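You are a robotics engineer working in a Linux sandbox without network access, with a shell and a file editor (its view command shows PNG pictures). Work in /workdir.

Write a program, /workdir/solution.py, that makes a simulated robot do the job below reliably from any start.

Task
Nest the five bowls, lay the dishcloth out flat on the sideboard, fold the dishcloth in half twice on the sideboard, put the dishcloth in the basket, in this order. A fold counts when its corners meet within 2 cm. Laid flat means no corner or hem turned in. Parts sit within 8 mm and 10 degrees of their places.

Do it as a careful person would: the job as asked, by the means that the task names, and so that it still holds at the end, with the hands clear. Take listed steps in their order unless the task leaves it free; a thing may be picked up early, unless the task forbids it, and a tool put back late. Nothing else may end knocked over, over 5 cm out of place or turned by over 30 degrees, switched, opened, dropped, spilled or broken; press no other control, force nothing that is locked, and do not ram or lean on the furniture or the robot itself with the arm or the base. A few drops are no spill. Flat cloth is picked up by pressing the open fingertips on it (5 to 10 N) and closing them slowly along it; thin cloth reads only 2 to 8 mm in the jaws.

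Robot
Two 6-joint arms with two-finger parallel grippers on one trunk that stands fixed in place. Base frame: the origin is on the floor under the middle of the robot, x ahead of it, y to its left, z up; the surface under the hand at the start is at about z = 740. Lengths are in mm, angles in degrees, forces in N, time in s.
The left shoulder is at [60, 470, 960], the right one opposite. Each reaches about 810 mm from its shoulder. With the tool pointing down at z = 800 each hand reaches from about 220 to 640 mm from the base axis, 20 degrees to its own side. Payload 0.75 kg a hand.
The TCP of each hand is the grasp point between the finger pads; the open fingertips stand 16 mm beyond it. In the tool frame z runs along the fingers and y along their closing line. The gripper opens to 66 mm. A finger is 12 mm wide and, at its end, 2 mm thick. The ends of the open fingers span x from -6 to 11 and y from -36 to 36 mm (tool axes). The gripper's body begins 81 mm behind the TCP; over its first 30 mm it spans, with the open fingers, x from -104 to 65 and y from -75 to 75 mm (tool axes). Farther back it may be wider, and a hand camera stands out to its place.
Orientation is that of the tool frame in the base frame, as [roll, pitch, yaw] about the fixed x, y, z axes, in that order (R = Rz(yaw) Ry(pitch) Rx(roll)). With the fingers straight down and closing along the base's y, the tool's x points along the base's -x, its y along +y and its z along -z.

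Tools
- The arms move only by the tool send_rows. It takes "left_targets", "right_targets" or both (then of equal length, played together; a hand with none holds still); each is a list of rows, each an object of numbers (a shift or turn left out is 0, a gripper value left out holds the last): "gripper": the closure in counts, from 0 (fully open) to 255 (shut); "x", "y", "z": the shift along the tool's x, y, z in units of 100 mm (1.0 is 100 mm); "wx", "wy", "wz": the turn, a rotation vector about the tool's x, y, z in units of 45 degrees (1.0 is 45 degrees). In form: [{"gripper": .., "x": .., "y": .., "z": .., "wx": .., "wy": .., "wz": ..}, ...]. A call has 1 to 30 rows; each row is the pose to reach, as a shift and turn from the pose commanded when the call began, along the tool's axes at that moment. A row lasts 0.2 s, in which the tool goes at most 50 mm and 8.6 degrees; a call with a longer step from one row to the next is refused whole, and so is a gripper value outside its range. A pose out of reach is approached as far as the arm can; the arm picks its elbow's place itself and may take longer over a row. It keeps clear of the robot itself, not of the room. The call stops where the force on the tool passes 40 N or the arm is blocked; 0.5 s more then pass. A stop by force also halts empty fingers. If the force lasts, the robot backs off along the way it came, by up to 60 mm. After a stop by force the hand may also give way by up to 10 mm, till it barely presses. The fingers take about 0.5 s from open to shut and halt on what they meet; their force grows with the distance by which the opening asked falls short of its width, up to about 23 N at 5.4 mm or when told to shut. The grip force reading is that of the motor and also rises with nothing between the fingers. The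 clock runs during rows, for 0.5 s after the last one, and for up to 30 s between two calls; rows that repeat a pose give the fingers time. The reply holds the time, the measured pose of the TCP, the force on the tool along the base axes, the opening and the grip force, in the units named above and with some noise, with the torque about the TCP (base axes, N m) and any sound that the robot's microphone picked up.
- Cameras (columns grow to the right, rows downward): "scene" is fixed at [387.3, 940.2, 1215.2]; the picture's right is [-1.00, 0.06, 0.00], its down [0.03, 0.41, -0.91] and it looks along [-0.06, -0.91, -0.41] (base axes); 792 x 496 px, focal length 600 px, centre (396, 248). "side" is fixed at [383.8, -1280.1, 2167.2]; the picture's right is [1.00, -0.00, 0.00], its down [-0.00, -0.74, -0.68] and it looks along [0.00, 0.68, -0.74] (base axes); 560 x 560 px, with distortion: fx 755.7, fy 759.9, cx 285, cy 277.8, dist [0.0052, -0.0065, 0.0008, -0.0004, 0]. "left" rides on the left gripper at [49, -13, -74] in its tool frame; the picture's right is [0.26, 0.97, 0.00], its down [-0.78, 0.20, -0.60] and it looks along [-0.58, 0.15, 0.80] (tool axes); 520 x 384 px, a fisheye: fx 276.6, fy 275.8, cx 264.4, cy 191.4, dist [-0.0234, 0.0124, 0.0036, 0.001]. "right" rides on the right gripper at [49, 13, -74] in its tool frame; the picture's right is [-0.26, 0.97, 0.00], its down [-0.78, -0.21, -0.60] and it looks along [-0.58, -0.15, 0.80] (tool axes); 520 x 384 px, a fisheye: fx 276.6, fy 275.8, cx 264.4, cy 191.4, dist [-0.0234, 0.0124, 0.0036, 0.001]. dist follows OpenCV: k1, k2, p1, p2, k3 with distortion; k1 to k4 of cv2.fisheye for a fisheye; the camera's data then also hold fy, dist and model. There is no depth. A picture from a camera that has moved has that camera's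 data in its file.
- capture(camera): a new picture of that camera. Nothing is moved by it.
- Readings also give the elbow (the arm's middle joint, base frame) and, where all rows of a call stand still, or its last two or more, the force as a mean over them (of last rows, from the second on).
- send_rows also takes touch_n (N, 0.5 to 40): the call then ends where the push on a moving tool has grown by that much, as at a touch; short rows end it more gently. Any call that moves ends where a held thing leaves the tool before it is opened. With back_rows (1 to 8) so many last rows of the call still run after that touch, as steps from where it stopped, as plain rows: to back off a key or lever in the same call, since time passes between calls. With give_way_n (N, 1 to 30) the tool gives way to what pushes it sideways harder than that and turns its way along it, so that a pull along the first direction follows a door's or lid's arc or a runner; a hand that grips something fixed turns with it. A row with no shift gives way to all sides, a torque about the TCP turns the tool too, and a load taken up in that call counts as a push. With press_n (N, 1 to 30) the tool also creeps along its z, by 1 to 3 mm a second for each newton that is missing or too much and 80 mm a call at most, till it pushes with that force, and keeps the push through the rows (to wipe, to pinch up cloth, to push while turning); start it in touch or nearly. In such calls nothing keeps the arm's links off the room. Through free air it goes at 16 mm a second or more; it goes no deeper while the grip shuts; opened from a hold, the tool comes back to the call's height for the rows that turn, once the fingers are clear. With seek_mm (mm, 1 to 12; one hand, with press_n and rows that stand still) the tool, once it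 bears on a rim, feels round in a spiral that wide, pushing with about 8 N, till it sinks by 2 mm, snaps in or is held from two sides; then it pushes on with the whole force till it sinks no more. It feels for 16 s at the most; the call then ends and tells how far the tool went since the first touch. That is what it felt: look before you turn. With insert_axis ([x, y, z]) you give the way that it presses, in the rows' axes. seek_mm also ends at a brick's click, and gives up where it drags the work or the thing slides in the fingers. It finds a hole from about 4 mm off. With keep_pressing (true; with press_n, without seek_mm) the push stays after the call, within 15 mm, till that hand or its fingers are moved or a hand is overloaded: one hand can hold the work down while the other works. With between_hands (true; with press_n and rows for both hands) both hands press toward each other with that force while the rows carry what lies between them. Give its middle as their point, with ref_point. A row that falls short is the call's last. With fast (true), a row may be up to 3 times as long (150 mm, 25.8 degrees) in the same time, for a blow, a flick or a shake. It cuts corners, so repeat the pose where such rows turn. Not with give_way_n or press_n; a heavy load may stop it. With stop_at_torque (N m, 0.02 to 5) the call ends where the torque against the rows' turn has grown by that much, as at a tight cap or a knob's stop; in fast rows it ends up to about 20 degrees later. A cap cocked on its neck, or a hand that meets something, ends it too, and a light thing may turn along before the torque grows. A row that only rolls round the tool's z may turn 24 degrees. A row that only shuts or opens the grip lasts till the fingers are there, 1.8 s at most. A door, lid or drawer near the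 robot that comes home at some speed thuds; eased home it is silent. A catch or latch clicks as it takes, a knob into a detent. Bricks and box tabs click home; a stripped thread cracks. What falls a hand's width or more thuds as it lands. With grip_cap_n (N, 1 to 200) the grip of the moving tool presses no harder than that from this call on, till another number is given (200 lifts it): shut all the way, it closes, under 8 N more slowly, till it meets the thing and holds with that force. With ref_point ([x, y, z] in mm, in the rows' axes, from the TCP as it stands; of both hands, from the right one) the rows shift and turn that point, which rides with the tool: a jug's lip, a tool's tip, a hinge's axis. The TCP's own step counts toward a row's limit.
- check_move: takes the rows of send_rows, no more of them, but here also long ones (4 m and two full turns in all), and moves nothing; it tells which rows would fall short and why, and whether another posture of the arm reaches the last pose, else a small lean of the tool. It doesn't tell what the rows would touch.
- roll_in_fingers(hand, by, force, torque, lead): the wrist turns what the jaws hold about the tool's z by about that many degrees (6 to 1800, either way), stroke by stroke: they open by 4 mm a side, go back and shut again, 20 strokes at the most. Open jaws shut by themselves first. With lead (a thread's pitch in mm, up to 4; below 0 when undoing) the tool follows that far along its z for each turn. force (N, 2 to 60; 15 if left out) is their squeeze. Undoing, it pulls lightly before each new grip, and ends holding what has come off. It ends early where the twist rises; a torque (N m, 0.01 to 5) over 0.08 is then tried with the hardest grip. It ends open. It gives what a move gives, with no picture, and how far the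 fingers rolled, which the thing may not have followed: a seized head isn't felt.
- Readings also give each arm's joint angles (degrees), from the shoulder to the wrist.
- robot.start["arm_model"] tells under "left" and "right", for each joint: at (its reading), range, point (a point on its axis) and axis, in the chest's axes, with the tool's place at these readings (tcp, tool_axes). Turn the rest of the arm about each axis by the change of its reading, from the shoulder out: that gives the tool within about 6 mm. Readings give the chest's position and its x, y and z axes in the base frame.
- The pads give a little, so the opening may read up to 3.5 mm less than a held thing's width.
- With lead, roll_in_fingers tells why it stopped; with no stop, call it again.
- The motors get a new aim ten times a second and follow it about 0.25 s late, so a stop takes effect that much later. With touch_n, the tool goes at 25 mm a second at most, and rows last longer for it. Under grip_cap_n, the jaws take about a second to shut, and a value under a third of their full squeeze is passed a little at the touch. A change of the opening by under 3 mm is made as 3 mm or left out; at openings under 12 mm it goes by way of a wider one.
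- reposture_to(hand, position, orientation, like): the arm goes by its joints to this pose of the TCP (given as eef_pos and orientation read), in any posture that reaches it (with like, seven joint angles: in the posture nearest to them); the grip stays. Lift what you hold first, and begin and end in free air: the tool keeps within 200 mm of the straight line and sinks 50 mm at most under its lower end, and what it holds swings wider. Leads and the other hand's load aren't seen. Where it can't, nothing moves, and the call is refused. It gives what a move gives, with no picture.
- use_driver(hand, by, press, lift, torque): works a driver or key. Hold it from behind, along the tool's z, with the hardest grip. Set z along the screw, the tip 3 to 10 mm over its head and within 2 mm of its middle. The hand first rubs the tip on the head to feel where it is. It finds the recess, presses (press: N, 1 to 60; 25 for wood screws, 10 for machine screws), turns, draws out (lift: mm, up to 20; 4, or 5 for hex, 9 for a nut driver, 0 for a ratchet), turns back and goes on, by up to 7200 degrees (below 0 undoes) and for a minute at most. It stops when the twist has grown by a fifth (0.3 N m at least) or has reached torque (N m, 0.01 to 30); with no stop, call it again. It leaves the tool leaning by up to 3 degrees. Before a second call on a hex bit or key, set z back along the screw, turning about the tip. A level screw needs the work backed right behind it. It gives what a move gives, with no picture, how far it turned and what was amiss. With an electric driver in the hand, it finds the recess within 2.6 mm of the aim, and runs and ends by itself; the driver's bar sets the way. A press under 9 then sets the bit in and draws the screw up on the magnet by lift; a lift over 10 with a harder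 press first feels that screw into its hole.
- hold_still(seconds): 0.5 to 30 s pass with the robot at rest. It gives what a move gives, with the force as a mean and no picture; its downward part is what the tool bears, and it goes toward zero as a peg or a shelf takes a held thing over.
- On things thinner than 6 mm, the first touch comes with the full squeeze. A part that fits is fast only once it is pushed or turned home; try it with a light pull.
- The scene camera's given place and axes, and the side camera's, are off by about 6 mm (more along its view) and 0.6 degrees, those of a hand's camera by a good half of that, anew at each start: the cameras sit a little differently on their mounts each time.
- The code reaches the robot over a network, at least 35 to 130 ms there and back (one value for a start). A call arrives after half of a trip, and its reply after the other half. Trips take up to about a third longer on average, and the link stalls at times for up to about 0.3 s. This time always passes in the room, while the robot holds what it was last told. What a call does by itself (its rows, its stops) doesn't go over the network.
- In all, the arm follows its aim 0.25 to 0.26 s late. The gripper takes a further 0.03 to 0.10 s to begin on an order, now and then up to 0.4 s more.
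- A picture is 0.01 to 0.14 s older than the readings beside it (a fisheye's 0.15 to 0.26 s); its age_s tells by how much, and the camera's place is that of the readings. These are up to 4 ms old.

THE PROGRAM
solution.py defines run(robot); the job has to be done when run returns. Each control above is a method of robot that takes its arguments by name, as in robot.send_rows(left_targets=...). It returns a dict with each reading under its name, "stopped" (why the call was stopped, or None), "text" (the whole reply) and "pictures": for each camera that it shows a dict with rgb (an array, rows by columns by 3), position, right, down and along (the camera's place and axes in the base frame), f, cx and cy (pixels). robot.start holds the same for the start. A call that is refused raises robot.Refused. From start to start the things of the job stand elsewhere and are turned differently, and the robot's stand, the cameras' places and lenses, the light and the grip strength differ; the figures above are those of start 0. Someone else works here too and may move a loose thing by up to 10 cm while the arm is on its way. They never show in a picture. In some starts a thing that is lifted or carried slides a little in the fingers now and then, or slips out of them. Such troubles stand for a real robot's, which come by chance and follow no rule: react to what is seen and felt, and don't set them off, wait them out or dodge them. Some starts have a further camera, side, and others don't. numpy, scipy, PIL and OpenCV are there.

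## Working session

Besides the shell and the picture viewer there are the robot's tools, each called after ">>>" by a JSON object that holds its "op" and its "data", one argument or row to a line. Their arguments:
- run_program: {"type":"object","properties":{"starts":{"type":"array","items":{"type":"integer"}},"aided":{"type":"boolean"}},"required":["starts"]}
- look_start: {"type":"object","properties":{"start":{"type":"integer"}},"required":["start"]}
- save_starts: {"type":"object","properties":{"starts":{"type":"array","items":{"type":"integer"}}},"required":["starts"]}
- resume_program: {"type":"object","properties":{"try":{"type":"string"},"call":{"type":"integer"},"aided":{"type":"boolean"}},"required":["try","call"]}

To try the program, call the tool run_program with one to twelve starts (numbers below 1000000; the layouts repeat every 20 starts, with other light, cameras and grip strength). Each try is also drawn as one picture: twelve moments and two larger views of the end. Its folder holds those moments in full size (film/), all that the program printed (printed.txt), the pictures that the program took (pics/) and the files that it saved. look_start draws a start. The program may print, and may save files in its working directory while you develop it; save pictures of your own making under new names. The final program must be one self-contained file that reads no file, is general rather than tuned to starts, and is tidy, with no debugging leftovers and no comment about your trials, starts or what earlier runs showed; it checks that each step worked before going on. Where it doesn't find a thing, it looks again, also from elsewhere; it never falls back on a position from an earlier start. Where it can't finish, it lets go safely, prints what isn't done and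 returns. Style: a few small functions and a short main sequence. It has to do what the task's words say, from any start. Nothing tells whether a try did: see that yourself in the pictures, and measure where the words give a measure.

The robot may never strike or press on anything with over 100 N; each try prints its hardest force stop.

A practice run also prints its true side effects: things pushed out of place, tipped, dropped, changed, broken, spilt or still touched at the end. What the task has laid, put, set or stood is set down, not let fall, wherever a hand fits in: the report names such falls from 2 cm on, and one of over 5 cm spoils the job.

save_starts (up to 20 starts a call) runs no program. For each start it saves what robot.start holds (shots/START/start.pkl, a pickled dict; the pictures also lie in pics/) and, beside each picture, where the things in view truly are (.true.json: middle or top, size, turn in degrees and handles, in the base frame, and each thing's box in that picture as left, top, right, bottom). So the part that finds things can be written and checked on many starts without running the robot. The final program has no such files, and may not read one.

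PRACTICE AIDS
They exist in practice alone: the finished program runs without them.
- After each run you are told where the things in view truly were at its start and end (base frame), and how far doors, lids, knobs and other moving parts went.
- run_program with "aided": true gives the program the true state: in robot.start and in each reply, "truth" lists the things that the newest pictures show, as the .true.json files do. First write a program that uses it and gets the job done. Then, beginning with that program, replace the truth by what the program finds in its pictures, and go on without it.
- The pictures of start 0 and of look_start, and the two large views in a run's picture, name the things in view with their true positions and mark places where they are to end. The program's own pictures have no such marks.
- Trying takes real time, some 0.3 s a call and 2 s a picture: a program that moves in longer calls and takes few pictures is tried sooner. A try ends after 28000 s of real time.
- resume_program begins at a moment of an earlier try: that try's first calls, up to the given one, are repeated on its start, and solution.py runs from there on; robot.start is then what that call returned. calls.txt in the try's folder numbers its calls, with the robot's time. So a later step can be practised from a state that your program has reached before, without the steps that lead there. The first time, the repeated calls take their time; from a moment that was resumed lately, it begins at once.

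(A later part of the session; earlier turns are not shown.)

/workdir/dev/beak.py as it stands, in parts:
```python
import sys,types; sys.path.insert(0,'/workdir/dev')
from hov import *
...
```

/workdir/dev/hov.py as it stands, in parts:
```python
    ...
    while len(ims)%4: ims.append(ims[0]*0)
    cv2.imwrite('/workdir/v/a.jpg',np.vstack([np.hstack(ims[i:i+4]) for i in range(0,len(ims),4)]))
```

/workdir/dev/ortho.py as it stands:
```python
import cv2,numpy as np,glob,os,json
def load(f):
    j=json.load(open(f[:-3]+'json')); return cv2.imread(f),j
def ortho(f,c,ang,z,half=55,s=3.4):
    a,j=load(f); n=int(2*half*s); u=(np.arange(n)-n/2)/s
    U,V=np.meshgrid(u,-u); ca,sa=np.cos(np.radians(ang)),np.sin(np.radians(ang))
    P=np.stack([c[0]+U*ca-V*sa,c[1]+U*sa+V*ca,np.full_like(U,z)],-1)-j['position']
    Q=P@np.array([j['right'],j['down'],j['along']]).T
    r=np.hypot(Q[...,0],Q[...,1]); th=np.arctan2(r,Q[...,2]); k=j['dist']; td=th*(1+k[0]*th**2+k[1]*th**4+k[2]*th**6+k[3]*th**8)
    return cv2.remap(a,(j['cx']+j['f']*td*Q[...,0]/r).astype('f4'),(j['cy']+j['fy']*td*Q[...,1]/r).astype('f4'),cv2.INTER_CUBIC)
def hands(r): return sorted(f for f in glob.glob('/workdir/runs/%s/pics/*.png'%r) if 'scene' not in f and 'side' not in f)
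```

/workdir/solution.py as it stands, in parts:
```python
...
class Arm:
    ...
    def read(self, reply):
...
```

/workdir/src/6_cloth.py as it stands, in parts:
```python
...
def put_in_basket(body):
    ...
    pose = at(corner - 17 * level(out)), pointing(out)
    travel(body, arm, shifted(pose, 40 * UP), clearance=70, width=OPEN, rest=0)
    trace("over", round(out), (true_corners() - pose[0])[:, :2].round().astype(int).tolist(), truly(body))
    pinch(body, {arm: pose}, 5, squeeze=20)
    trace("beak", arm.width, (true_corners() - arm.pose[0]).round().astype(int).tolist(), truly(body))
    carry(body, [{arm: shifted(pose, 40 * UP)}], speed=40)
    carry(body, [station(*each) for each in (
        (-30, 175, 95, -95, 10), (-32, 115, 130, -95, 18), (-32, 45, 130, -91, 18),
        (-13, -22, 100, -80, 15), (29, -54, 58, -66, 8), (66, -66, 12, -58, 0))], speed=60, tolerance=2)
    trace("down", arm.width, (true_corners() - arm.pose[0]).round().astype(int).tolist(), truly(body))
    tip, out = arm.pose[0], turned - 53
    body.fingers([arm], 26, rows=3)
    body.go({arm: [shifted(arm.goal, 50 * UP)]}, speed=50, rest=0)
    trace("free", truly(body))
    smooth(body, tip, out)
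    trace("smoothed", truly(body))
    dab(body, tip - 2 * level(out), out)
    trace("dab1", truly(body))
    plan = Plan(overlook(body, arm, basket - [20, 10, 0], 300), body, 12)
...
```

```bash
cd /workdir; tail -12 runs/106_start236/printed.txt | cut -c1-250; for d in runs/104_* runs/106_*; do echo "== $d"; grep -E '\b(over|beak|down|free|smoothed|dab1)\b' $d/printed.txt | cut -c1-170 | tail -6; done 2>&1 | head -170
```

```text
== runs/104_start212
== runs/104_start213
== runs/104_start214
== runs/104_start215
== runs/104_start216
== runs/104_start217
== runs/104_start218
== runs/104_start219
== runs/104_start220
== runs/104_start221
== runs/104_start222
== runs/104_start223
== runs/106_start224
== runs/106_start229
== runs/106_start231
== runs/106_start232
== runs/106_start234
== runs/106_start236
== runs/106_start237
== runs/106_start238
== runs/106_start239
== runs/106_start240
== runs/106_start241
== runs/106_start242
```

```bash
cd /workdir; ls runs/106_start236; ls dev | tr '\n' ' '; f=$(ls runs/106_start236/*.txt runs/106_start236/*.log 2>/dev/null); wc -l $f; cat dev/tr.sh
```

```text
calls.txt
cmd.pkl
film
film.png
flat.pkl
fold1.pkl
fold2.pkl
log.pkl
pics
printed.txt
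solution.py
trace.txt
a1.py a10.py a11.py a12.py a2.py a3.py a4.py a5.py a6.py a7.py a8.py a9.py ab.py b1.py b2.py b3.py beak.py bk.py bk2.py bo.py bo2.py bo3.py build.sh bw.py c1.py c2.py c3.py c4.py c5.py c6.py c7.py c8.py cal.pkl chk.py col.py count crop.py e1.py e2.py e3.py e4.py e5.py e6.py e7.py ends.py ev.py ev2.py final.py geo.py hook.py hook_old.py hov.py hv.py k1.py last.py lib0.py load.py m1.py m10.py m11.py m12.py m13.py m14.py m15.py m16.py m17.py m18.py m19.py m2.py m20.py m21.py m22.py m23.py m24.py m25.py m26.py m27.py m28.py m29.py m3.py m30.py m31.py m32.py m33.py m34.py m35.py m36.py m4.py m5.py m6.py m7.py m8.py m9.py mont.py n1.py n10.py n11.py n12.py n13.py n14.py n15.py n16.py n17.py n18.py n19.py n2.py n20.py n21.py n22.py n23.py n24.py n25.py n26.py n27.py n28.py n29.py n3.py n30.py n4.py n5.py n6.py n7.py n8.py n9.py ortho.py pin.py pl.py row.py sc.py shear.py sheet.py show.sh st.py stag.py stag2.py stages.py sum.sh t1.py t10.py t11.py t12.py t13.py t14.py t15.py t16.py t17.py t18.py t19.py t2.py t20.py t21.py t22.py t23.py t24.py t25.py t27.py t28.py t29.py t3.py t30.py t31.py t32.py t33.py t34.py t35.py t4.py t5.py t6.py t7.py t8.py t9.py tail.py tlog.py tr.sh views.py xp.py xq.py xr.py xs.py xt.py xu.py xv.py   401 runs/106_start236/calls.txt
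    0 runs/106_start236/printed.txt
   89 runs/106_start236/trace.txt
  490 total
#!/bin/sh
# tr.sh run 'regex' width starts...
cd /workdir; r=$1; x=$2; w=$3; shift 3
for s in "$@"; do echo "== $s $(grep -h ' V ' runs/${r}_start$s/trace.txt | sed -e "s/.* V //" -e "s/'shots': ([^)]*),\?//" -e "s/['{} ]//g")"; sed -n '/checkpoint fold1/,$p' runs/${r}_start$s/trace.txt | grep -hE "^[0-9]* #[0-9]* ($x)( |\$)" | sed -e 's/^[0-9]* #[0-9]* //' -e 's/ top [0-9]* open.*//' -e 's/\.0\b//g' -e 's/, /,/g' -e 's/SPREAD/SP/' -e 's/checkpoint //' | cut -c1-$w; done
```

```bash
cd /workdir; for d in runs/104_* runs/106_*; do echo "== $d"; sed -n '/checkpoint fold2/,$p' $d/trace.txt | grep -E '^[0-9]* #[0-9]* (over|beak|down|free|smoothed|dab1) ' | sed -e 's/^[0-9]* #[0-9]* //' -e 's/ top [0-9]* open.*//' -e 's/\.0\b//g' -e 's/, /,/g' | cut -c1-125 | tail -6; done 2>&1 | head -170
```

```text
== runs/104_start212
over -83 [[7,-16],[2,-17],[-4,-16],[-1,-13]] | SPREAD 11.2 at [438,-184,743] [[6,0,0],[1,-2,-1],[-5,0,-2],[-2,2,4]]
beak 3.8 [[2,-16,1],[1,-12,0],[0,-13,2],[2,-7,4]] | SPREAD 9.5 at [436,-181,743] [[1,-4,-1],[0,0,-2],[-1,-1,0],[1,5,2]]
down 3.6 [[11,-12,1],[8,-9,0],[8,-10,2],[5,-4,3]] | SPREAD 10.2 at [521,-432,752] [[3,-3,0],[0,0,-2],[0,-1,0],[-3,5,2]]
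free | SPREAD 11 at [528,-427,753] [[2,-6,-1],[2,2,-2],[0,0,-2],[-2,3,4]]
smoothed | SPREAD 10.6 at [546,-438,747] [[2,-6,-1],[2,2,-1],[-3,0,-2],[-2,3,3]]
dab1 | SPREAD 11 at [546,-438,746] [[2,-6,0],[2,2,-2],[-2,0,-2],[-2,3,4]]
== runs/104_start213
over -97 [[5,-19],[11,-18],[7,-19],[7,-18]] | SPREAD 6.1 at [408,-192,742] [[-2,0,0],[4,0,0],[0,0,-2],[0,0,2]]
beak 3.5 [[4,-18,17],[8,-14,0],[5,-20,0],[9,-15,17]] | SPREAD 18.2 at [406,-190,750] [[-2,-1,8],[2,3,-8],[-2,-3,-8],[2,2,8]]
down 3.3 [[17,-16,17],[16,-10,1],[19,-16,1],[16,-9,16]] | SPREAD 17.1 at [523,-435,760] [[0,-3,8],[-1,3,-8],[2,-3,-8],[-1,4,7
free | SPREAD 21.6 at [526,-434,756] [[2,-6,4],[0,7,-2],[2,2,-12],[-4,-2,8]]
smoothed | SPREAD 24.1 at [532,-430,747] [[6,-4,-1],[2,16,1],[-5,-6,-1],[-4,-6,2]]
dab1 | SPREAD 24.7 at [532,-430,748] [[6,-6,0],[3,17,2],[-5,-6,-2],[-3,-6,2]]
== runs/104_start214
over -94 [[5,-12],[4,-15],[0,-17],[0,-6]] | SPREAD 13 at [409,-180,744] [[3,0,0],[2,-2,-1],[-2,-4,-3],[-2,6,4]]
beak 4.8 [[1,-15,8],[1,-15,6],[-1,-16,-1],[4,-6,4]] | SPREAD 12.2 at [409,-178,746] [[0,-2,4],[0,-2,2],[-2,-3,-5],[3,7,0]]
down 4 [[13,-13,10],[13,-11,8],[14,-13,1],[7,-4,6]] | SPREAD 12.4 at [527,-414,757] [[1,-3,4],[1,-1,2],[2,-3,-5],[-5,6,0]]
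free | SPREAD 24.1 at [530,-411,756] [[2,-3,4],[3,3,-4],[0,-5,-11],[-4,4,11]]
smoothed | SPREAD 15.4 at [534,-406,748] [[2,-5,0],[2,10,-2],[2,-3,-2],[-6,-1,4]]
dab1 | SPREAD 16.4 at [534,-407,747] [[3,-5,0],[3,10,-1],[2,-3,-2],[-7,-2,4]]
== runs/104_start215
over -96 [[6,-17],[0,-16],[-3,-18],[-1,-11]] | SPREAD 10 at [408,-192,744] [[6,-2,0],[0,0,0],[-4,-2,-2],[-2,4,4]]
beak 4.4 [[1,-21,4],[0,-14,2],[-3,-16,8],[3,-13,14]] | SPREAD 13 at [410,-192,750] [[1,-5,-3],[0,2,-5],[-3,0,1],[3,3,7]]
down 3.8 [[15,-13,4],[10,-10,3],[10,-12,9],[9,-6,11]] | SPREAD 11.6 at [525,-433,759] [[4,-3,-3],[-1,0,-4],[-1,-2,2],[-2,4,4]
free | SPREAD 15.4 at [530,-433,756] [[5,-2,-2],[0,4,-2],[1,-3,-2],[-6,2,8]]
smoothed | SPREAD 13.9 at [534,-436,749] [[6,-2,-1],[2,4,-1],[0,-4,-2],[-6,3,4]]
dab1 | SPREAD 13.6 at [534,-437,750] [[6,-3,0],[2,4,-2],[0,-4,-2],[-6,2,4]]
== runs/104_start216
over -80 [[3,-7],[-4,-6],[-7,-7],[-6,-3]] | SPREAD 10.3 at [444,-187,743] [[6,-1,0],[0,0,-1],[-4,-1,-2],[-2,3,3]]
beak 2.1 [[-4,-2,5],[-5,0,4],[-5,-1,2],[-5,5,19]] | SPREAD 18 at [440,-182,746] [[1,-2,-2],[0,0,-4],[0,-2,-6],[0,4,12]]
down 2 [[2,5,6],[1,6,5],[1,6,2],[-3,10,19]] | SPREAD 17.9 at [519,-427,760] [[2,-2,-2],[1,-1,-3],[1,-1,-6],[-3,3,11]]
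free | SPREAD 17.5 at [524,-426,752] [[1,-1,-2],[2,1,-2],[1,2,-6],[-4,-3,10]]
smoothed | SPREAD 8.8 at [526,-428,748] [[2,-1,0],[2,2,-1],[0,1,-3],[-4,-1,5]]
dab1 | SPREAD 9.1 at [526,-428,748] [[2,-1,0],[2,2,-2],[0,1,-3],[-4,-1,5]]
== runs/104_start217
over -92 [[7,-16],[3,-14],[1,-13],[-8,-11]] | SPREAD 16.3 at [420,-190,744] [[6,-2,0],[2,0,0],[0,0,-2],[-9,2,4]]
beak 1.9 [[2,-2,20],[1,-5,2],[1,-5,1],[1,4,17]] | SPREAD 19.3 at [424,-180,751] [[1,0,10],[0,-3,-8],[0,-3,-9],[0,6,7]]
down 1.9 [[8,1,18],[8,0,1],[9,-1,0],[1,6,18]] | SPREAD 20.9 at [518,-426,761] [[2,0,9],[2,-2,-8],[2,-2,-9],[-6,4,9]]
free | SPREAD 18.8 at [527,-426,753] [[7,-2,8],[3,6,-7],[0,-1,-6],[-9,-2,5]]
smoothed | SPREAD 28.4 at [534,-429,747] [[7,-7,-2],[5,15,-2],[-1,-2,-1],[-12,-7,4]]
dab1 | SPREAD 29.3 at [532,-431,747] [[7,-8,-2],[6,16,-2],[-1,-2,-1],[-12,-6,5]]
== runs/104_start218
over -94 [[11,-22],[-20,-1],[-7,-13],[-12,-9]] | SPREAD 37.5 at [411,-188,742] [[18,-11,-1],[-13,10,1],[0,-2,-1],[-5,2,2]]
beak 3.4 [[-3,-21,-2],[-1,5,0],[0,-8,2],[-2,-6,17]] | SPREAD 26.2 at [422,-184,747] [[-2,-14,-6],[0,12,-4],[2,0,-2],[0,2,13]]
down 3.2 [[12,-20,-3],[-13,-3,-3],[4,-9,1],[2,-9,16]] | SPREAD 30.2 at [515,-430,754] [[11,-10,-6],[-14,7,-6],[3,1,-2],[1,1,1
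free | SPREAD 31.7 at [516,-434,752] [[10,-11,-4],[-16,7,-2],[5,8,0],[0,-3,7]]
smoothed | SPREAD 39.2 at [514,-436,746] [[18,-11,-1],[-16,10,1],[4,10,-1],[-6,-8,2]]
dab1 | SPREAD 40.4 at [515,-436,746] [[19,-10,-1],[-16,10,1],[3,10,-1],[-5,-8,1]]
== runs/104_start219
== runs/104_start220
over -91 [[1,-17],[3,-19],[-3,-17],[-8,-13]] | SPREAD 13.5 at [422,-184,743] [[3,0,0],[5,-2,-1],[-1,0,-2],[-6,4,4]]
beak 3.3 [[-4,-20,8],[-1,-17,11],[-3,-16,5],[-4,-8,20]] | SPREAD 17 at [423,-182,754] [[-1,-5,-3],[2,-2,0],[0,-1,-6],[-1,7,9]
down 3.1 [[8,-16,7],[8,-12,11],[7,-13,3],[-2,-4,25]] | SPREAD 25.4 at [524,-432,764] [[3,-5,-4],[3,-1,0],[2,-2,-8],[-7,7,14]]
free | SPREAD 23.3 at [530,-433,759] [[-3,-8,-2],[4,0,-4],[4,5,-8],[-6,3,13]]
smoothed | SPREAD 19.7 at [536,-431,749] [[2,-7,-2],[5,5,-2],[2,5,-4],[-10,-3,8]]
dab1 | SPREAD 18.1 at [536,-432,749] [[2,-8,-2],[5,4,-1],[3,6,-4],[-9,-2,7]]
== runs/104_start221
over -91 [[2,-13],[-2,-11],[-2,-10],[-5,-10]] | SPREAD 8.6 at [422,-201,744] [[4,-2,0],[0,0,0],[0,1,-2],[-3,1,4]]
beak 3.1 [[-1,-9,4],[-2,-7,5],[-3,-6,9],[-3,-5,19]] | SPREAD 15.7 at [423,-194,749] [[1,-2,-5],[0,0,-4],[-1,1,0],[-1,2,10]]
down 2.8 [[7,-1,4],[5,0,5],[5,-1,9],[1,6,30]] | SPREAD 27.6 at [522,-427,764] [[2,-2,-8],[0,-1,-7],[0,-2,-3],[-4,5,18]]
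free | SPREAD 21 at [534,-422,751] [[4,-2,1],[3,3,-6],[-1,1,-6],[-6,-3,12]]
smoothed | SPREAD 16.9 at [538,-423,747] [[5,-2,-2],[4,6,-2],[-2,0,-2],[-6,-5,6]]
dab1 | SPREAD 16.4 at [537,-424,747] [[5,-2,-2],[4,6,-2],[-3,0,-2],[-6,-5,5]]
== runs/104_start222
over -89 [[9,-7],[2,-11],[-3,-10],[0,-4]] | SPREAD 12.7 at [427,-195,744] [[7,1,0],[0,-3,-1],[-5,-2,-3],[-2,4,3]]
beak 1.8 [[1,-1,6],[1,-2,4],[1,-3,2],[1,4,12]] | SPREAD 12.2 at [426,-188,746] [[0,0,0],[0,-2,-2],[0,-2,-4],[0,4,6]]
down 1.8 [[5,2,7],[6,1,4],[7,0,3],[1,5,13]] | SPREAD 12.7 at [520,-429,760] [[0,0,0],[1,-1,-3],[2,-2,-4],[-4,3,6]]
free | SPREAD 12.7 at [526,-427,748] [[5,2,0],[1,-2,-2],[0,0,-3],[-6,0,6]]
smoothed | SPREAD 12.6 at [526,-427,748] [[5,1,-1],[1,-2,-1],[0,0,-3],[-6,0,5]]
dab1 | SPREAD 12.8 at [526,-427,748] [[6,2,0],[1,-1,-1],[0,0,-3],[-6,0,4]]
== runs/104_start223
over -90 [[6,-20],[0,-17],[-2,-16],[-1,-15]] | SPREAD 9.5 at [428,-188,743] [[5,-3,0],[-1,0,-1],[-3,1,-2],[-2,2,4]]
beak 3.5 [[2,-5,2],[4,-8,7],[3,-9,7],[2,-6,16]] | SPREAD 14 at [429,-180,747] [[-1,2,-6],[1,-1,-1],[0,-2,-1],[-1,1,8]]
down 2.9 [[4,-5,2],[6,-5,7],[7,-6,6],[5,-6,16]] | SPREAD 14.1 at [520,-430,760] [[-2,0,-6],[0,0,-1],[2,0,-2],[0,0,8]]
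free | SPREAD 24.7 at [528,-428,750] [[-2,-2,-5],[2,5,-3],[4,6,-5],[-4,-10,12]]
smoothed | SPREAD 21.8 at [534,-436,746] [[2,-7,-2],[4,7,0],[0,10,-2],[-6,-10,4]]
dab1 | SPREAD 23.9 at [534,-437,746] [[2,-7,-2],[3,7,0],[1,11,-2],[-7,-11,4]]
== runs/106_start224
over -90 [[-2,-20],[-10,-16],[-12,-14],[-4,-15]] | SPREAD 12.6 at [421,-189,744] [[6,-4,-2],[-3,0,0],[-5,2,-2],[3,1,4]]
beak 3.6 [[-3,-22,0],[-3,-13,-2],[-5,-13,-1],[-6,-11,23]] | SPREAD 25.7 at [424,-186,748] [[1,-7,-5],[1,2,-7],[-1,2,-6],[-2,4
down 3.1 [[9,-15,-2],[2,-9,-4],[2,-10,-2],[-2,-8,23]] | SPREAD 28.2 at [512,-428,757] [[6,-4,-6],[-1,2,-8],[-1,0,-6],[-5,2,19
free | SPREAD 29.8 at [512,-430,754] [[8,0,-10],[-2,2,-8],[-6,-2,-2],[0,0,20]]
smoothed | SPREAD 18.2 at [516,-431,748] [[9,-3,-3],[0,3,-3],[-9,0,-3],[-1,-1,8]]
dab1 | SPREAD 16 at [559,-429,748] [[7,-1,-3],[0,4,-3],[-9,-1,-2],[1,-1,9]]
== runs/106_start229
over -89 [[9,-15],[0,-14],[-3,-13],[1,-10]] | SPREAD 12.3 at [426,-196,744] [[7,-2,0],[-2,-1,0],[-5,0,-2],[-1,3,4]]
beak 2.2 [[2,-9,5],[2,-7,3],[2,-8,2],[1,-3,20]] | SPREAD 18.7 at [424,-189,746] [[0,-2,-2],[0,0,-4],[0,-1,-6],[-1,4,12]]
down 1.8 [[6,-5,5],[5,-4,3],[6,-5,2],[-2,4,26]] | SPREAD 26.9 at [510,-424,762] [[2,-2,-4],[1,-2,-6],[2,-2,-7],[-6,6,17]]
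free | SPREAD 18.2 at [516,-424,751] [[3,1,-2],[1,-2,-4],[1,-2,-6],[-4,2,11]]
smoothed | SPREAD 11 at [524,-422,748] [[6,1,0],[0,-2,-2],[-2,-2,-4],[-4,3,6]]
dab1 | SPREAD 11.6 at [522,-421,748] [[6,1,-1],[0,-2,-1],[-2,-2,-3],[-4,3,6]]
== runs/106_start231
over -88 [[6,-16],[-2,-12],[1,-14],[-8,-8]] | SPREAD 17.6 at [435,-192,744] [[7,-4,-2],[-1,0,-2],[2,-2,-2],[-7,4,6]]
beak 2 [[-1,-1,4],[-1,-8,2],[-1,-9,2],[-2,-3,22]] | SPREAD 20.9 at [431,-183,746] [[0,4,-4],[0,-3,-6],[0,-4,-6],[-1,2,14]]
down 1.9 [[-1,0,4],[3,-4,3],[4,-5,2],[-1,-1,23]] | SPREAD 22 at [507,-426,759] [[-2,2,-4],[2,-2,-5],[3,-2,-6],[-2,2,15]]
free | SPREAD 22.2 at [514,-426,750] [[0,-1,-3],[4,2,-4],[4,3,-5],[-8,-3,12]]
smoothed | SPREAD 21.5 at [540,-419,749] [[2,-1,-3],[2,4,-3],[4,5,-4],[-8,-7,10]]
dab1 | SPREAD 22.1 at [538,-418,749] [[2,-2,-3],[4,4,-3],[4,5,-4],[-8,-6,11]]
== runs/106_start232
over -95 [[3,-17],[-2,-16],[-6,-14],[-3,-9]] | SPREAD 10.8 at [415,-197,743] [[5,-3,0],[0,-2,-1],[-4,0,-2],[-1,5,4]]
beak 2.3 [[0,-10,10],[-1,-8,3],[-1,-10,1],[0,-4,11]] | SPREAD 11.7 at [414,-190,746] [[0,-2,4],[0,0,-3],[0,-2,-5],[0,4,5]]
down 2 [[6,-7,9],[4,-5,2],[5,-6,1],[1,-3,10]] | SPREAD 10.3 at [509,-426,758] [[2,-2,4],[0,0,-4],[1,-1,-4],[-3,2,4]]
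free | SPREAD 12.6 at [514,-426,749] [[6,0,1],[1,1,-2],[0,-1,-4],[-6,0,5]]
smoothed | SPREAD 13.2 at [514,-426,747] [[6,-1,1],[2,2,-1],[0,1,-2],[-8,-1,3]]
dab1 | SPREAD 8.2 at [533,-421,747] [[4,0,0],[-2,2,-1],[-4,0,-2],[1,-2,2]]
== runs/106_start234
over -86 [[4,-14],[4,-16],[1,-16],[-4,-9]] | SPREAD 11.7 at [430,-188,744] [[3,0,0],[3,-2,-2],[0,-2,-2],[-5,5,4]]
beak 3.9 [[2,-15,4],[1,-15,3],[2,-16,0],[3,-3,6]] | SPREAD 14.4 at [429,-185,744] [[0,-3,1],[-1,-3,0],[0,-4,-3],[1,9,3]]
down 3.4 [[11,-12,5],[10,-12,4],[11,-13,0],[3,-2,7]] | SPREAD 15.3 at [513,-431,758] [[2,-2,1],[1,-2,0],[2,-3,-4],[-6,8,3]]
free | SPREAD 19.2 at [516,-430,750] [[1,-1,0],[0,-1,-3],[-2,-5,-5],[0,8,9]]
smoothed | SPREAD 14.8 at [520,-430,747] [[2,-2,-1],[1,-2,-2],[-2,-4,-2],[-1,9,5]]
dab1 | SPREAD 13.9 at [521,-426,746] [[2,-2,0],[1,-2,-2],[-2,-4,-2],[-2,8,4]]
== runs/106_start236
over -89 [[0,-5],[-3,-6],[-7,-7],[-6,2]] | SPREAD 10.9 at [427,-199,743] [[4,-1,0],[1,-2,-1],[-3,-3,-2],[-2,6,4]]
beak 2.3 [[-5,-1,4],[-5,-1,3],[-5,-2,2],[-5,9,9]] | SPREAD 13 at [427,-194,744] [[0,-2,0],[0,-2,-2],[0,-3,-2],[0,8,4]]
down 2 [[3,5,5],[2,6,4],[3,5,3],[-5,13,11]] | SPREAD 13.9 at [509,-424,758] [[2,-2,-1],[1,-1,-2],[2,-2,-3],[-6,6,5]]
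free | SPREAD 9.7 at [514,-423,748] [[0,-2,0],[2,-1,-2],[0,-2,-2],[-2,4,4]]
smoothed | SPREAD 9.9 at [518,-426,748] [[2,-2,0],[1,0,-2],[-1,-2,-2],[-3,4,4]]
dab1 | SPREAD 10 at [522,-424,747] [[2,-2,0],[2,0,-1],[0,-2,-2],[-4,4,4]]
== runs/106_start237
over -94 [[-1,-12],[31,9],[5,-5],[-3,-7]] | SPREAD 38.3 at [414,-197,743] [[-9,-8,0],[23,13,0],[-3,-1,-2],[-11,-3,2]]
beak 2.2 [[0,-13,7],[23,10,2],[1,-4,0],[2,-2,10]] | SPREAD 32.9 at [420,-196,746] [[-6,-11,2],[16,12,-3],[-6,-2,-5],[-4,0,5]]
down 1.8 [[14,-7,5],[16,46,-6],[8,0,-2],[7,1,8]] | SPREAD 54.2 at [512,-415,752] [[3,-17,4],[5,36,-7],[-3,-10,-3],[-4,-9,7]]
free | SPREAD 58 at [512,-416,749] [[2,-15,-2],[6,39,-4],[-2,-7,-4],[-6,-16,10]]
smoothed | SPREAD 61.1 at [543,-407,746] [[7,-10,-1],[-2,41,-1],[-3,-10,-1],[-1,-20,3]]
dab1 | SPREAD 63.4 at [542,-406,747] [[6,-14,-1],[-1,43,-2],[-3,-9,-2],[-3,-20,5]]
== runs/106_start238
over -87 [[6,-19],[-5,-17],[-2,-18],[-3,-14]] | SPREAD 11.4 at [429,-191,744] [[7,-2,0],[-4,0,-2],[-1,-1,-2],[-2,3,4]]
beak 3.1 [[-1,-17,-1],[0,-10,1],[0,-11,-1],[0,-7,2]] | SPREAD 10.5 at [434,-185,742] [[-1,-6,-1],[0,1,1],[0,0,-1],[0,4,2]]
down 2.7 [[8,-16,-2],[3,-9,0],[3,-10,-5],[2,-7,2]] | SPREAD 11.5 at [511,-426,751] [[4,-6,-1],[-1,2,1],[-1,0,-4],[-2,4,3]]
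free | SPREAD 18.1 at [514,-427,751] [[4,-5,-3],[0,2,-3],[0,2,-6],[-2,1,12]]
smoothed | SPREAD 13.2 at [516,-428,747] [[1,-9,-2],[-1,2,-1],[1,4,-2],[-1,2,5]]
dab1 | SPREAD 16 at [517,-426,746] [[1,-10,-2],[-1,1,0],[1,6,-2],[-2,2,4]]
== runs/106_start239
over -86 [[4,-13],[2,-13],[2,-14],[-5,-9]] | SPREAD 10.5 at [431,-188,744] [[3,-1,0],[1,-1,-1],[1,-2,-3],[-6,3,3]]
beak 4.3 [[-1,-20,13],[0,-18,8],[2,-17,0],[1,-9,10]] | SPREAD 13.7 at [430,-187,749] [[-2,-4,5],[0,-2,0],[2,-1,-8],[0,7,2]]
down 4.1 [[12,-15,12],[10,-12,2],[12,-10,-1],[6,-5,10]] | SPREAD 13.9 at [516,-432,759] [[2,-4,6],[0,-2,-4],[2,0,-7],[-4,6,4]
free | SPREAD 19.5 at [520,-434,756] [[4,-2,6],[1,0,-4],[-1,0,-11],[-5,2,8]]
smoothed | SPREAD 13.3 at [536,-430,749] [[6,-2,1],[2,3,-1],[-6,-5,-4],[-2,3,5]]
dab1 | SPREAD 14.1 at [535,-430,752] [[5,-2,3],[2,2,0],[-5,-2,-7],[-3,2,5]]
== runs/106_start240
over -93 [[3,-18],[1,-18],[-3,-16],[-4,-10]] | SPREAD 11.7 at [426,-190,744] [[4,-2,0],[2,-2,-2],[-2,0,-2],[-3,6,4]]
beak 3.8 [[-2,-19,1],[-2,-14,-1],[-3,-13,2],[0,-6,4]] | SPREAD 13.5 at [427,-188,744] [[0,-6,0],[0,-1,-2],[-1,0,0],[2,7,2]]
down 3.8 [[12,-16,1],[8,-12,-2],[7,-13,1],[3,-6,4]] | SPREAD 13.8 at [514,-430,753] [[4,-4,0],[0,0,-3],[0,-1,0],[-4,6,3]]
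free | SPREAD 15.2 at [521,-427,752] [[3,-6,-1],[2,1,-2],[-3,-2,-1],[-3,7,4]]
smoothed | SPREAD 14.5 at [526,-425,746] [[4,-6,0],[2,1,-2],[-2,-2,-2],[-4,6,4]]
dab1 | SPREAD 14.2 at [526,-422,747] [[4,-6,0],[2,1,-1],[-2,-2,-1],[-3,6,3]]
== runs/106_start241
== runs/106_start242
over -94 [[6,-11],[-1,-9],[-7,-7],[0,-5]] | SPREAD 13.7 at [422,-198,743] [[6,-3,0],[0,-1,-1],[-6,1,-2],[0,3,3]]
beak 2.8 [[0,-5,3],[0,-3,2],[0,-3,1],[1,2,16]] | SPREAD 15.8 at [422,-193,746] [[0,-3,-2],[0,-1,-4],[0,-1,-4],[1,4,10]]
down 2.2 [[6,-1,5],[5,0,4],[5,0,3],[-1,8,21]] | SPREAD 20.6 at [508,-424,760] [[2,-3,-3],[1,-2,-4],[1,-2,-5],[-5,6,13]]
free | SPREAD 16.4 at [514,-423,749] [[3,-2,-3],[3,1,-2],[0,1,-4],[-7,-1,10]]
smoothed | SPREAD 15.5 at [515,-426,747] [[5,-4,-1],[4,4,-1],[-1,2,-2],[-9,-2,5]]
dab1 | SPREAD 15.4 at [520,-422,748] [[6,-4,-2],[4,4,0],[0,3,-2],[-8,-2,4]]
```

```bash
cd /workdir; python3 - <<'E'
p='src/6_cloth.py'; s=open(p).read()
s=s.replace("(-13, -22, 100, -80, 15), (29, -54, 58, -66, 8), (66, -66, 12, -58, 0))]","(-15, -24, 100, -78, 15), (25, -58, 58, -59, 8), (66, -65, 12, -41, 0))]")
s=s.replace("turned - 53","turned - 41")
open(p,'w').write(s)
E
python3 dev/final.py; cp -r src src_110; cp solution.py final_110.py; diff final_109.py final_110.py
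```

```text
unused def run
undefined {'partial'}
1520 lines; long: []
1480,1481c1480,1481
<         (-13, -22, 100, -80, 15), (29, -54, 58, -66, 8), (66, -66, 12, -58, 0))], speed=60, tolerance=2)
<     tip, out = arm.pose[0], turned - 53
---
>         (-15, -24, 100, -78, 15), (25, -58, 58, -59, 8), (66, -65, 12, -41, 0))], speed=60, tolerance=2)
>     tip, out = arm.pose[0], turned - 41
```

>>> {"op": "run_program", "data": {
  "starts": [279,280,281,282,283,284,285,286,287,288]
}}

```text
start 279: the program ran to its end; ended at 597 s after 390 calls; force stops 0; side effects: none; picture: runs/110_start279/film.png
truly, at the start (base frame, mm): blue prep bowl middle [338.0, 182.0, 765.0], turned -87.0 degrees; green prep bowl middle [546.0, 363.0, 763.0], turned -88.0 degrees; yellow prep bowl middle [428.0, 353.0, 761.0], turned -83.0 degrees; orange prep bowl middle [547.0, 136.0, 759.0], turned -61.0 degrees; red prep bowl middle [499.0, 254.0, 757.0], turned -76.0 degrees; dishcloth middle [417.0, -28.0, 753.0], its own corners [[337.0, 77.0, 741.0], [332.0, -116.0, 741.0], [520.0, -131.0, 751.0], [513.0, 60.0, 741.0]], 40% lying open; sideboard top [448.0, -30.0, 740.0], turned 90.0 degrees; cloth basket top [440.0, -355.0, 744.0], turned -90.0 degrees; basket middle [440.0, -355.0, 762.0], turned -90.0 degrees
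truly, at the end (base frame, mm): blue prep bowl middle [341.0, 366.0, 765.0], turned -87.0 degrees; green prep bowl middle [341.0, 364.0, 767.0], turned -72.0 degrees; yellow prep bowl middle [340.0, 367.0, 769.0], turned -79.0 degrees; orange prep bowl middle [339.0, 363.0, 771.0], turned -116.0 degrees; red prep bowl middle [342.0, 365.0, 773.0], turned -71.0 degrees; dishcloth middle [440.0, -352.0, 752.0], its own corners [[526.0, -429.0, 745.0], [512.0, -429.0, 747.0], [510.0, -429.0, 745.0], [507.0, -428.0, 751.0]], 26% lying open; sideboard top [448.0, -30.0, 740.0], turned 90.0 degrees; cloth basket top [440.0, -355.0, 744.0], turned -90.0 degrees; basket middle [440.0, -355.0, 762.0], turned -90.0 degrees

start 280: the program ran to its end; ended at 597 s after 399 calls; force stops 0; side effects: none; picture: runs/110_start280/film.png
truly, at the start (base frame, mm): blue prep bowl middle [337.0, 271.0, 765.0], turned -92.0 degrees; green prep bowl middle [542.0, 370.0, 763.0], turned -90.0 degrees; yellow prep bowl middle [436.0, 351.0, 761.0], turned -90.0 degrees; orange prep bowl middle [562.0, 136.0, 759.0], turned -85.0 degrees; red prep bowl middle [501.0, 243.0, 757.0], turned -108.0 degrees; dishcloth middle [417.0, -28.0, 753.0], its own corners [[337.0, 77.0, 741.0], [332.0, -116.0, 741.0], [520.0, -131.0, 751.0], [513.0, 60.0, 741.0]], 40% lying open; sideboard top [448.0, -30.0, 740.0], turned 90.0 degrees; cloth basket top [440.0, -355.0, 744.0], turned -90.0 degrees; basket middle [440.0, -355.0, 762.0], turned -90.0 degrees
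truly, at the end (base frame, mm): blue prep bowl middle [335.0, 364.0, 765.0], turned -88.0 degrees; green prep bowl middle [335.0, 366.0, 767.0], turned -70.0 degrees; yellow prep bowl middle [335.0, 370.0, 769.0], turned -87.0 degrees; orange prep bowl middle [333.0, 368.0, 771.0], turned -168.0 degrees; red prep bowl middle [330.0, 366.0, 773.0], turned -132.0 degrees; dishcloth middle [451.0, -349.0, 752.0], its own corners [[522.0, -441.0, 745.0], [522.0, -425.0, 752.0], [517.0, -424.0, 750.0], [510.0, -432.0, 758.0]], 26% lying open; sideboard top [448.0, -30.0, 740.0], turned 90.0 degrees; cloth basket top [440.0, -355.0, 744.0], turned -90.0 degrees; basket middle [440.0, -355.0, 762.0], turned -90.0 degrees

start 281: the program ran to its end; ended at 590 s after 373 calls; force stops 0; side effects: none; picture: runs/110_start281/film.png
truly, at the start (base frame, mm): blue prep bowl middle [338.0, 221.0, 765.0], turned -95.0 degrees; green prep bowl middle [567.0, 344.0, 763.0], turned -90.0 degrees; yellow prep bowl middle [382.0, 354.0, 761.0], turned -108.0 degrees; orange prep bowl middle [534.0, 141.0, 759.0], turned -122.0 degrees; red prep bowl middle [515.0, 241.0, 757.0], turned -86.0 degrees; dishcloth middle [417.0, -28.0, 753.0], its own corners [[337.0, 77.0, 741.0], [332.0, -116.0, 741.0], [520.0, -131.0, 751.0], [513.0, 60.0, 741.0]], 40% lying open; sideboard top [448.0, -30.0, 740.0], turned 90.0 degrees; cloth basket top [440.0, -355.0, 744.0], turned -90.0 degrees; basket middle [440.0, -355.0, 762.0], turned -90.0 degrees
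truly, at the end (base frame, mm): blue prep bowl middle [338.0, 368.0, 765.0], turned -96.0 degrees; green prep bowl middle [340.0, 367.0, 767.0], turned -64.0 degrees; yellow prep bowl middle [340.0, 372.0, 769.0], turned -104.0 degrees; orange prep bowl middle [339.0, 369.0, 771.0], turned 178.0 degrees; red prep bowl middle [337.0, 368.0, 773.0], turned -133.0 degrees; dishcloth middle [452.0, -347.0, 750.0], its own corners [[521.0, -432.0, 753.0], [512.0, -435.0, 751.0], [514.0, -433.0, 749.0], [509.0, -430.0, 754.0]], 27% lying open; sideboard top [448.0, -30.0, 740.0], turned 90.0 degrees; cloth basket top [440.0, -355.0, 744.0], turned -90.0 degrees; basket middle [440.0, -355.0, 762.0], turned -90.0 degrees

start 282: the program ran to its end; ended at 593 s after 381 calls; force stops 0; side effects: none; picture: runs/110_start282/film.png
truly, at the start (base frame, mm): blue prep bowl middle [339.0, 320.0, 765.0], turned -74.0 degrees; green prep bowl middle [574.0, 368.0, 763.0], turned -90.0 degrees; yellow prep bowl middle [465.0, 355.0, 761.0], turned -100.0 degrees; orange prep bowl middle [436.0, 149.0, 759.0], turned -88.0 degrees; red prep bowl middle [561.0, 210.0, 757.0], turned -98.0 degrees; dishcloth middle [417.0, -28.0, 753.0], its own corners [[337.0, 77.0, 741.0], [332.0, -116.0, 741.0], [520.0, -131.0, 751.0], [513.0, 60.0, 741.0]], 40% lying open; sideboard top [448.0, -30.0, 740.0], turned 90.0 degrees; cloth basket top [440.0, -355.0, 744.0], turned -90.0 degrees; basket middle [440.0, -355.0, 762.0], turned -90.0 degrees
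truly, at the end (base frame, mm): blue prep bowl middle [337.0, 369.0, 765.0], turned -71.0 degrees; green prep bowl middle [336.0, 366.0, 767.0], turned -159.0 degrees; yellow prep bowl middle [336.0, 370.0, 769.0], turned -98.0 degrees; orange prep bowl middle [334.0, 369.0, 771.0], turned -80.0 degrees; red prep bowl middle [333.0, 367.0, 773.0], turned 173.0 degrees; dishcloth middle [441.0, -348.0, 752.0], its own corners [[516.0, -427.0, 748.0], [514.0, -427.0, 747.0], [514.0, -427.0, 745.0], [508.0, -421.0, 753.0]], 25% lying open; sideboard top [448.0, -30.0, 740.0], turned 90.0 degrees; cloth basket top [440.0, -355.0, 744.0], turned -90.0 degrees; basket middle [440.0, -355.0, 762.0], turned -90.0 degrees

start 283: the program ran to its end; ended at 596 s after 407 calls; force stops 0; side effects: none; picture: runs/110_start283/film.png
truly, at the start (base frame, mm): blue prep bowl middle [333.0, 289.0, 765.0], turned -99.0 degrees; green prep bowl middle [557.0, 373.0, 763.0], turned -90.0 degrees; yellow prep bowl middle [449.0, 369.0, 761.0], turned -96.0 degrees; orange prep bowl middle [462.0, 164.0, 759.0], turned -93.0 degrees; red prep bowl middle [545.0, 149.0, 757.0], turned -103.0 degrees; dishcloth middle [417.0, -27.0, 753.0], its own corners [[337.0, 77.0, 741.0], [332.0, -116.0, 741.0], [520.0, -131.0, 751.0], [513.0, 61.0, 741.0]], 40% lying open; sideboard top [448.0, -30.0, 740.0], turned 90.0 degrees; cloth basket top [440.0, -355.0, 744.0], turned -90.0 degrees
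truly, at the end (base frame, mm): blue prep bowl middle [334.0, 367.0, 765.0], turned -100.0 degrees; green prep bowl middle [335.0, 369.0, 767.0], turned -61.0 degrees; yellow prep bowl middle [338.0, 373.0, 769.0], turned -99.0 degrees; orange prep bowl middle [337.0, 370.0, 771.0], turned -105.0 degrees; red prep bowl middle [339.0, 374.0, 773.0], turned -42.0 degrees; dishcloth middle [449.0, -351.0, 753.0], its own corners [[527.0, -428.0, 746.0], [519.0, -429.0, 746.0], [521.0, -427.0, 745.0], [510.0, -433.0, 751.0]], 25% lying open; sideboard top [448.0, -30.0, 740.0], turned 90.0 degrees; cloth basket top [440.0, -355.0, 744.0], turned -90.0 degrees; basket middle [440.0, -355.0, 762.0], turned -90.0 degrees

start 284: the program ran to its end; ended at 580 s after 385 calls; force stops 0; side effects: none; picture: runs/110_start284/film.png
truly, at the start (base frame, mm): blue prep bowl middle [356.0, 196.0, 765.0], turned -73.0 degrees; green prep bowl middle [559.0, 363.0, 763.0], turned -86.0 degrees; yellow prep bowl middle [376.0, 356.0, 761.0], turned -78.0 degrees; orange prep bowl middle [485.0, 147.0, 759.0], turned -86.0 degrees; red prep bowl middle [547.0, 260.0, 757.0], turned -86.0 degrees; dishcloth middle [417.0, -28.0, 753.0], its own corners [[337.0, 77.0, 741.0], [332.0, -116.0, 741.0], [520.0, -131.0, 751.0], [513.0, 60.0, 741.0]], 40% lying open; sideboard top [448.0, -30.0, 740.0], turned 90.0 degrees; cloth basket top [440.0, -355.0, 744.0], turned -90.0 degrees; basket middle [440.0, -355.0, 762.0], turned -90.0 degrees
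truly, at the end (base frame, mm): blue prep bowl middle [357.0, 365.0, 765.0], turned -76.0 degrees; green prep bowl middle [357.0, 367.0, 767.0], turned -88.0 degrees; yellow prep bowl middle [359.0, 371.0, 769.0], turned -76.0 degrees; orange prep bowl middle [356.0, 370.0, 771.0], turned -98.0 degrees; red prep bowl middle [357.0, 370.0, 773.0], turned -96.0 degrees; dishcloth middle [442.0, -346.0, 753.0], its own corners [[520.0, -431.0, 747.0], [513.0, -423.0, 746.0], [510.0, -425.0, 745.0], [501.0, -431.0, 752.0]], 26% lying open; sideboard top [448.0, -30.0, 740.0], turned 90.0 degrees; cloth basket top [440.0, -355.0, 744.0], turned -90.0 degrees; basket middle [440.0, -355.0, 762.0], turned -90.0 degrees

start 285: the program ran to its end; ended at 576 s after 371 calls; force stops 0; side effects: none; picture: runs/110_start285/film.png
truly, at the start (base frame, mm): blue prep bowl middle [349.0, 220.0, 765.0], turned -79.0 degrees; green prep bowl middle [564.0, 353.0, 763.0], turned -88.0 degrees; yellow prep bowl middle [439.0, 371.0, 761.0], turned -97.0 degrees; orange prep bowl middle [465.0, 184.0, 759.0], turned -82.0 degrees; red prep bowl middle [554.0, 176.0, 757.0], turned -100.0 degrees; dishcloth middle [417.0, -28.0, 753.0], its own corners [[337.0, 77.0, 741.0], [332.0, -116.0, 741.0], [520.0, -131.0, 751.0], [513.0, 60.0, 741.0]], 40% lying open; sideboard top [448.0, -30.0, 740.0], turned 90.0 degrees; cloth basket top [440.0, -355.0, 744.0], turned -90.0 degrees
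truly, at the end (base frame, mm): blue prep bowl middle [350.0, 367.0, 765.0], turned -78.0 degrees; green prep bowl middle [351.0, 366.0, 767.0], turned -72.0 degrees; yellow prep bowl middle [353.0, 367.0, 769.0], turned -97.0 degrees; orange prep bowl middle [352.0, 363.0, 771.0], turned -82.0 degrees; red prep bowl middle [348.0, 366.0, 773.0], turned -25.0 degrees; dishcloth middle [442.0, -349.0, 752.0], its own corners [[524.0, -428.0, 747.0], [515.0, -426.0, 747.0], [515.0, -425.0, 745.0], [508.0, -424.0, 751.0]], 26% lying open; sideboard top [448.0, -30.0, 740.0], turned 90.0 degrees; cloth basket top [440.0, -355.0, 744.0], turned -90.0 degrees; basket middle [440.0, -355.0, 762.0], turned -90.0 degrees

start 286: the program ran to its end; ended at 587 s after 403 calls; force stops 0; side effects: none; picture: runs/110_start286/film.png
truly, at the start (base frame, mm): blue prep bowl middle [333.0, 319.0, 765.0], turned -86.0 degrees; green prep bowl middle [570.0, 343.0, 763.0], turned -83.0 degrees; yellow prep bowl middle [452.0, 373.0, 761.0], turned -89.0 degrees; orange prep bowl middle [452.0, 210.0, 759.0], turned -85.0 degrees; red prep bowl middle [587.0, 140.0, 757.0], turned -119.0 degrees; dishcloth middle [417.0, -27.0, 753.0], its own corners [[337.0, 77.0, 741.0], [332.0, -116.0, 741.0], [520.0, -131.0, 751.0], [513.0, 61.0, 741.0]], 40% lying open; sideboard top [448.0, -30.0, 740.0], turned 90.0 degrees; cloth basket top [440.0, -355.0, 744.0], turned -90.0 degrees; basket middle [440.0, -355.0, 762.0], turned -90.0 degrees
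truly, at the end (base frame, mm): blue prep bowl middle [331.0, 371.0, 765.0], turned -86.0 degrees; green prep bowl middle [331.0, 375.0, 767.0], turned -52.0 degrees; yellow prep bowl middle [333.0, 372.0, 769.0], turned -101.0 degrees; orange prep bowl middle [332.0, 373.0, 771.0], turned -87.0 degrees; red prep bowl middle [331.0, 369.0, 773.0], turned 179.0 degrees; dishcloth middle [449.0, -356.0, 752.0], its own corners [[527.0, -438.0, 746.0], [525.0, -432.0, 746.0], [527.0, -431.0, 745.0], [521.0, -425.0, 752.0]], 23% lying open; sideboard top [448.0, -30.0, 740.0], turned 90.0 degrees; cloth basket top [440.0, -355.0, 744.0], turned -90.0 degrees; basket middle [440.0, -355.0, 762.0], turned -90.0 degrees

start 287: the program ran to its end; ended at 583 s after 378 calls; force stops 0; side effects: none; picture: runs/110_start287/film.png
truly, at the start (base frame, mm): blue prep bowl middle [338.0, 272.0, 765.0], turned -76.0 degrees; green prep bowl middle [545.0, 360.0, 763.0], turned -85.0 degrees; yellow prep bowl middle [373.0, 383.0, 761.0], turned -89.0 degrees; orange prep bowl middle [482.0, 211.0, 759.0], turned -81.0 degrees; red prep bowl middle [570.0, 263.0, 757.0], turned -101.0 degrees; dishcloth middle [417.0, -28.0, 753.0], its own corners [[337.0, 77.0, 741.0], [332.0, -116.0, 741.0], [520.0, -131.0, 751.0], [513.0, 60.0, 741.0]], 40% lying open; sideboard top [448.0, -30.0, 740.0], turned 90.0 degrees; cloth basket top [440.0, -355.0, 744.0], turned -90.0 degrees; basket middle [440.0, -355.0, 762.0], turned -90.0 degrees
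truly, at the end (base frame, mm): blue prep bowl middle [339.0, 365.0, 765.0], turned -75.0 degrees; green prep bowl middle [340.0, 369.0, 767.0], turned -72.0 degrees; yellow prep bowl middle [339.0, 367.0, 769.0], turned -86.0 degrees; orange prep bowl middle [338.0, 363.0, 771.0], turned -74.0 degrees; red prep bowl middle [340.0, 366.0, 773.0], turned -41.0 degrees; dishcloth middle [459.0, -354.0, 753.0], its own corners [[526.0, -445.0, 748.0], [523.0, -439.0, 747.0], [529.0, -434.0, 745.0], [518.0, -436.0, 752.0]], 25% lying open; sideboard top [448.0, -30.0, 740.0], turned 90.0 degrees; cloth basket top [440.0, -355.0, 744.0], turned -90.0 degrees; basket middle [440.0, -355.0, 762.0], turned -90.0 degrees

start 288: the program ran to its end; ended at 546 s after 354 calls; force stops 0; side effects: none; picture: runs/110_start288/film.png
truly, at the start (base frame, mm): blue prep bowl middle [350.0, 206.0, 765.0], turned -69.0 degrees; green prep bowl middle [558.0, 355.0, 763.0], turned -92.0 degrees; yellow prep bowl middle [393.0, 367.0, 761.0], turned -106.0 degrees; orange prep bowl middle [503.0, 128.0, 759.0], turned -60.0 degrees; red prep bowl middle [480.0, 223.0, 757.0], turned -98.0 degrees; dishcloth middle [417.0, -28.0, 753.0], its own corners [[337.0, 77.0, 741.0], [332.0, -116.0, 741.0], [520.0, -131.0, 751.0], [513.0, 60.0, 741.0]], 40% lying open; sideboard top [448.0, -30.0, 740.0], turned 90.0 degrees; cloth basket top [440.0, -355.0, 744.0], turned -90.0 degrees; basket middle [440.0, -355.0, 762.0], turned -90.0 degrees
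truly, at the end (base frame, mm): blue prep bowl middle [351.0, 366.0, 765.0], turned -68.0 degrees; green prep bowl middle [353.0, 367.0, 767.0], turned -77.0 degrees; yellow prep bowl middle [354.0, 371.0, 769.0], turned -102.0 degrees; orange prep bowl middle [353.0, 369.0, 771.0], turned -104.0 degrees; red prep bowl middle [355.0, 367.0, 773.0], turned -95.0 degrees; dishcloth middle [440.0, -351.0, 752.0], its own corners [[516.0, -436.0, 747.0], [515.0, -427.0, 746.0], [510.0, -427.0, 745.0], [513.0, -423.0, 752.0]], 24% lying open; sideboard top [448.0, -30.0, 740.0], turned 90.0 degrees; cloth basket top [440.0, -355.0, 744.0], turned -90.0 degrees; basket middle [440.0, -355.0, 762.0], turned -90.0 degrees
```

```bash
cd /workdir; python3 - <<'E'
import numpy as np
D={279:[[526,-429,745],[512,-429,747],[510,-429,745],[507,-428,751]],
280:[[522,-441,745],[522,-425,752],[517,-424,750],[510,-432,758]],
281:[[521,-432,753],[512,-435,751],[514,-433,749],[509,-430,754]],
282:[[516,-427,748],[514,-427,747],[514,-427,745],[508,-421,753]],
283:[[527,-428,746],[519,-429,746],[521,-427,745],[510,-433,751]],
284:[[520,-431,747],[513,-423,746],[510,-425,745],[501,-431,752]],
285:[[524,-428,747],[515,-426,747],[515,-425,745],[508,-424,751]],
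286:[[527,-438,746],[525,-432,746],[527,-431,745],[521,-425,752]],
287:[[526,-445,748],[523,-439,747],[529,-434,745],[518,-436,752]],
288:[[516,-436,747],[515,-427,746],[510,-427,745],[513,-423,752]]}
for k,v in D.items():
    v=np.array(v,float); print(k, round(np.linalg.norm(v[:,None]-v,axis=2).max(),2))
E
cat runs/110_start*/printed.txt; cmp solution.py runs/110_start279/solution.py && echo same; grep -n -i -E 'trace|truth|truly|checkpoint|open\(|pickle|start [0-9]|trial' solution.py; grep -n '#' solution.py | grep -v -- '-----' | cut -c1-150
python3 - <<'E'
import sys; sys.path.insert(0,'/workdir/dev')
from ortho import *
a,b,c=[],[],[]
for s in range(279,289):
    fs=hands('110_start%d'%s)
    a.append(cv2.putText(ortho(fs[-1],(440,-355),90,750,150,1.0),str(s),(5,20),0,0.6,(0,255,0),2))
    b.append(cv2.putText(ortho(fs[-3],(410,-90),90,745,150,1.0),str(s),(5,20),0,0.6,(0,255,0),2))
cv2.imwrite('/workdir/v/a.jpg',np.vstack([np.hstack(x) for x in (b[:5],a[:5],b[5:],a[5:])]))
E
```

```text
279 19.95
280 19.85
281 12.21
282 11.66
283 18.41
284 19.65
285 16.97
286 15.52
287 13.19
288 14.25
same
132:        """Readings at which the fingertips truly have this pose, or None."""
12:TOP = 740.0                                   # height of the sideboard's top
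14:OPEN = 66.0                                   # widest opening of the fingers
15:TIP = np.array([3.5, 0.0, 16.0])              # middle of the fingertips, tool frame
16:HAND = np.array([(x, side * y, z) for side in (-1, 1) for x, y, z in [   # the hand's outermost points
86:    FRICTION = np.array([0.12, 0.95, 0.35, 0.12, 0.17, 0.12])     # each joint's dead band
87:    GIVE = np.array([0.33, 0.36, 0.2, 0.5, 0.15, 0.8])            # its yield, degrees per N m
88:    asked = OPEN                                                  # the opening last asked for
99:        self.offset = np.zeros(6)             # true joint angles less their readings
164:        self.load = torque / np.degrees(shoulder[2])      # upward force, as the shoulder feels it
169:        self.lead = np.zeros(6)               # slack taken up in the way each joint last moved
170:        self.sag = np.zeros(6)                # what the command needs beyond the aim
222:        self.front = self.wall = None         # x of the top's front and back edges
224:        self.near_hem_red = None              # how broad red checks show along the spread cloth's near hem
225:        self.slipped = False                  # whether the last call ended as something left the fingers
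398:FINGER_CORNER = np.array([9.0, 33.0, 15.0])   # an open finger's corner nearest to the camera
515:            hull = cv2.convexHull(contour)        # bridges the notch that a highlight cuts
565:SURVEY = {  # fingertip place, yaw, lean and its heading: varied enough to tell the joints apart
690:BITE = 11.0                                   # how far the fingertips go down a bowl's wall
691:CARRY = 62.0                                  # height of a carried bowl's foot: over all the rims
692:PERCH = 41.0                                  # and of one that has slipped onto the smaller bowls' rims
694:WATCH = at((380, -90), 170), pointing(90, 32, 90)     # from here the right hand sees the bowls
695:NEST_Y = 368.0                                # with the nest this far left, the cloth can be spread
886:LENGTH, BREADTH = 360.0, 280.0                # of the cloth
887:BASKET = np.array([271.0, 221.0, 43.0])       # its rim's length, breadth and height
888:CHECK = 20.0                                  # side of the cloth's checks; it creases along their borders
889:HEM = 16                                      # breadth of the band along a hem whose colour is looked at
1046:FLAT = at((420, 5))                           # middle of the cloth when it lies spread
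1047:OUTWARD = (135, -135, -45, 45)                # to its corners: near left, near right, far right, far left
1184:SKEW = 7                                      # of the pinch, so that the halves hang without a lateral offset
1185:STRIP = at((352, -50))                        # where the hands lay down the first crease
1230:ASIDE = at((400, 330), 170), pointing()       # where the left hand waits
1231:INSET = 12                                    # how far from the long hems it holds the strip's end
1411:LENGTHWISE = -50                              # heading of the quarter's long side, its corners toward the basket
```

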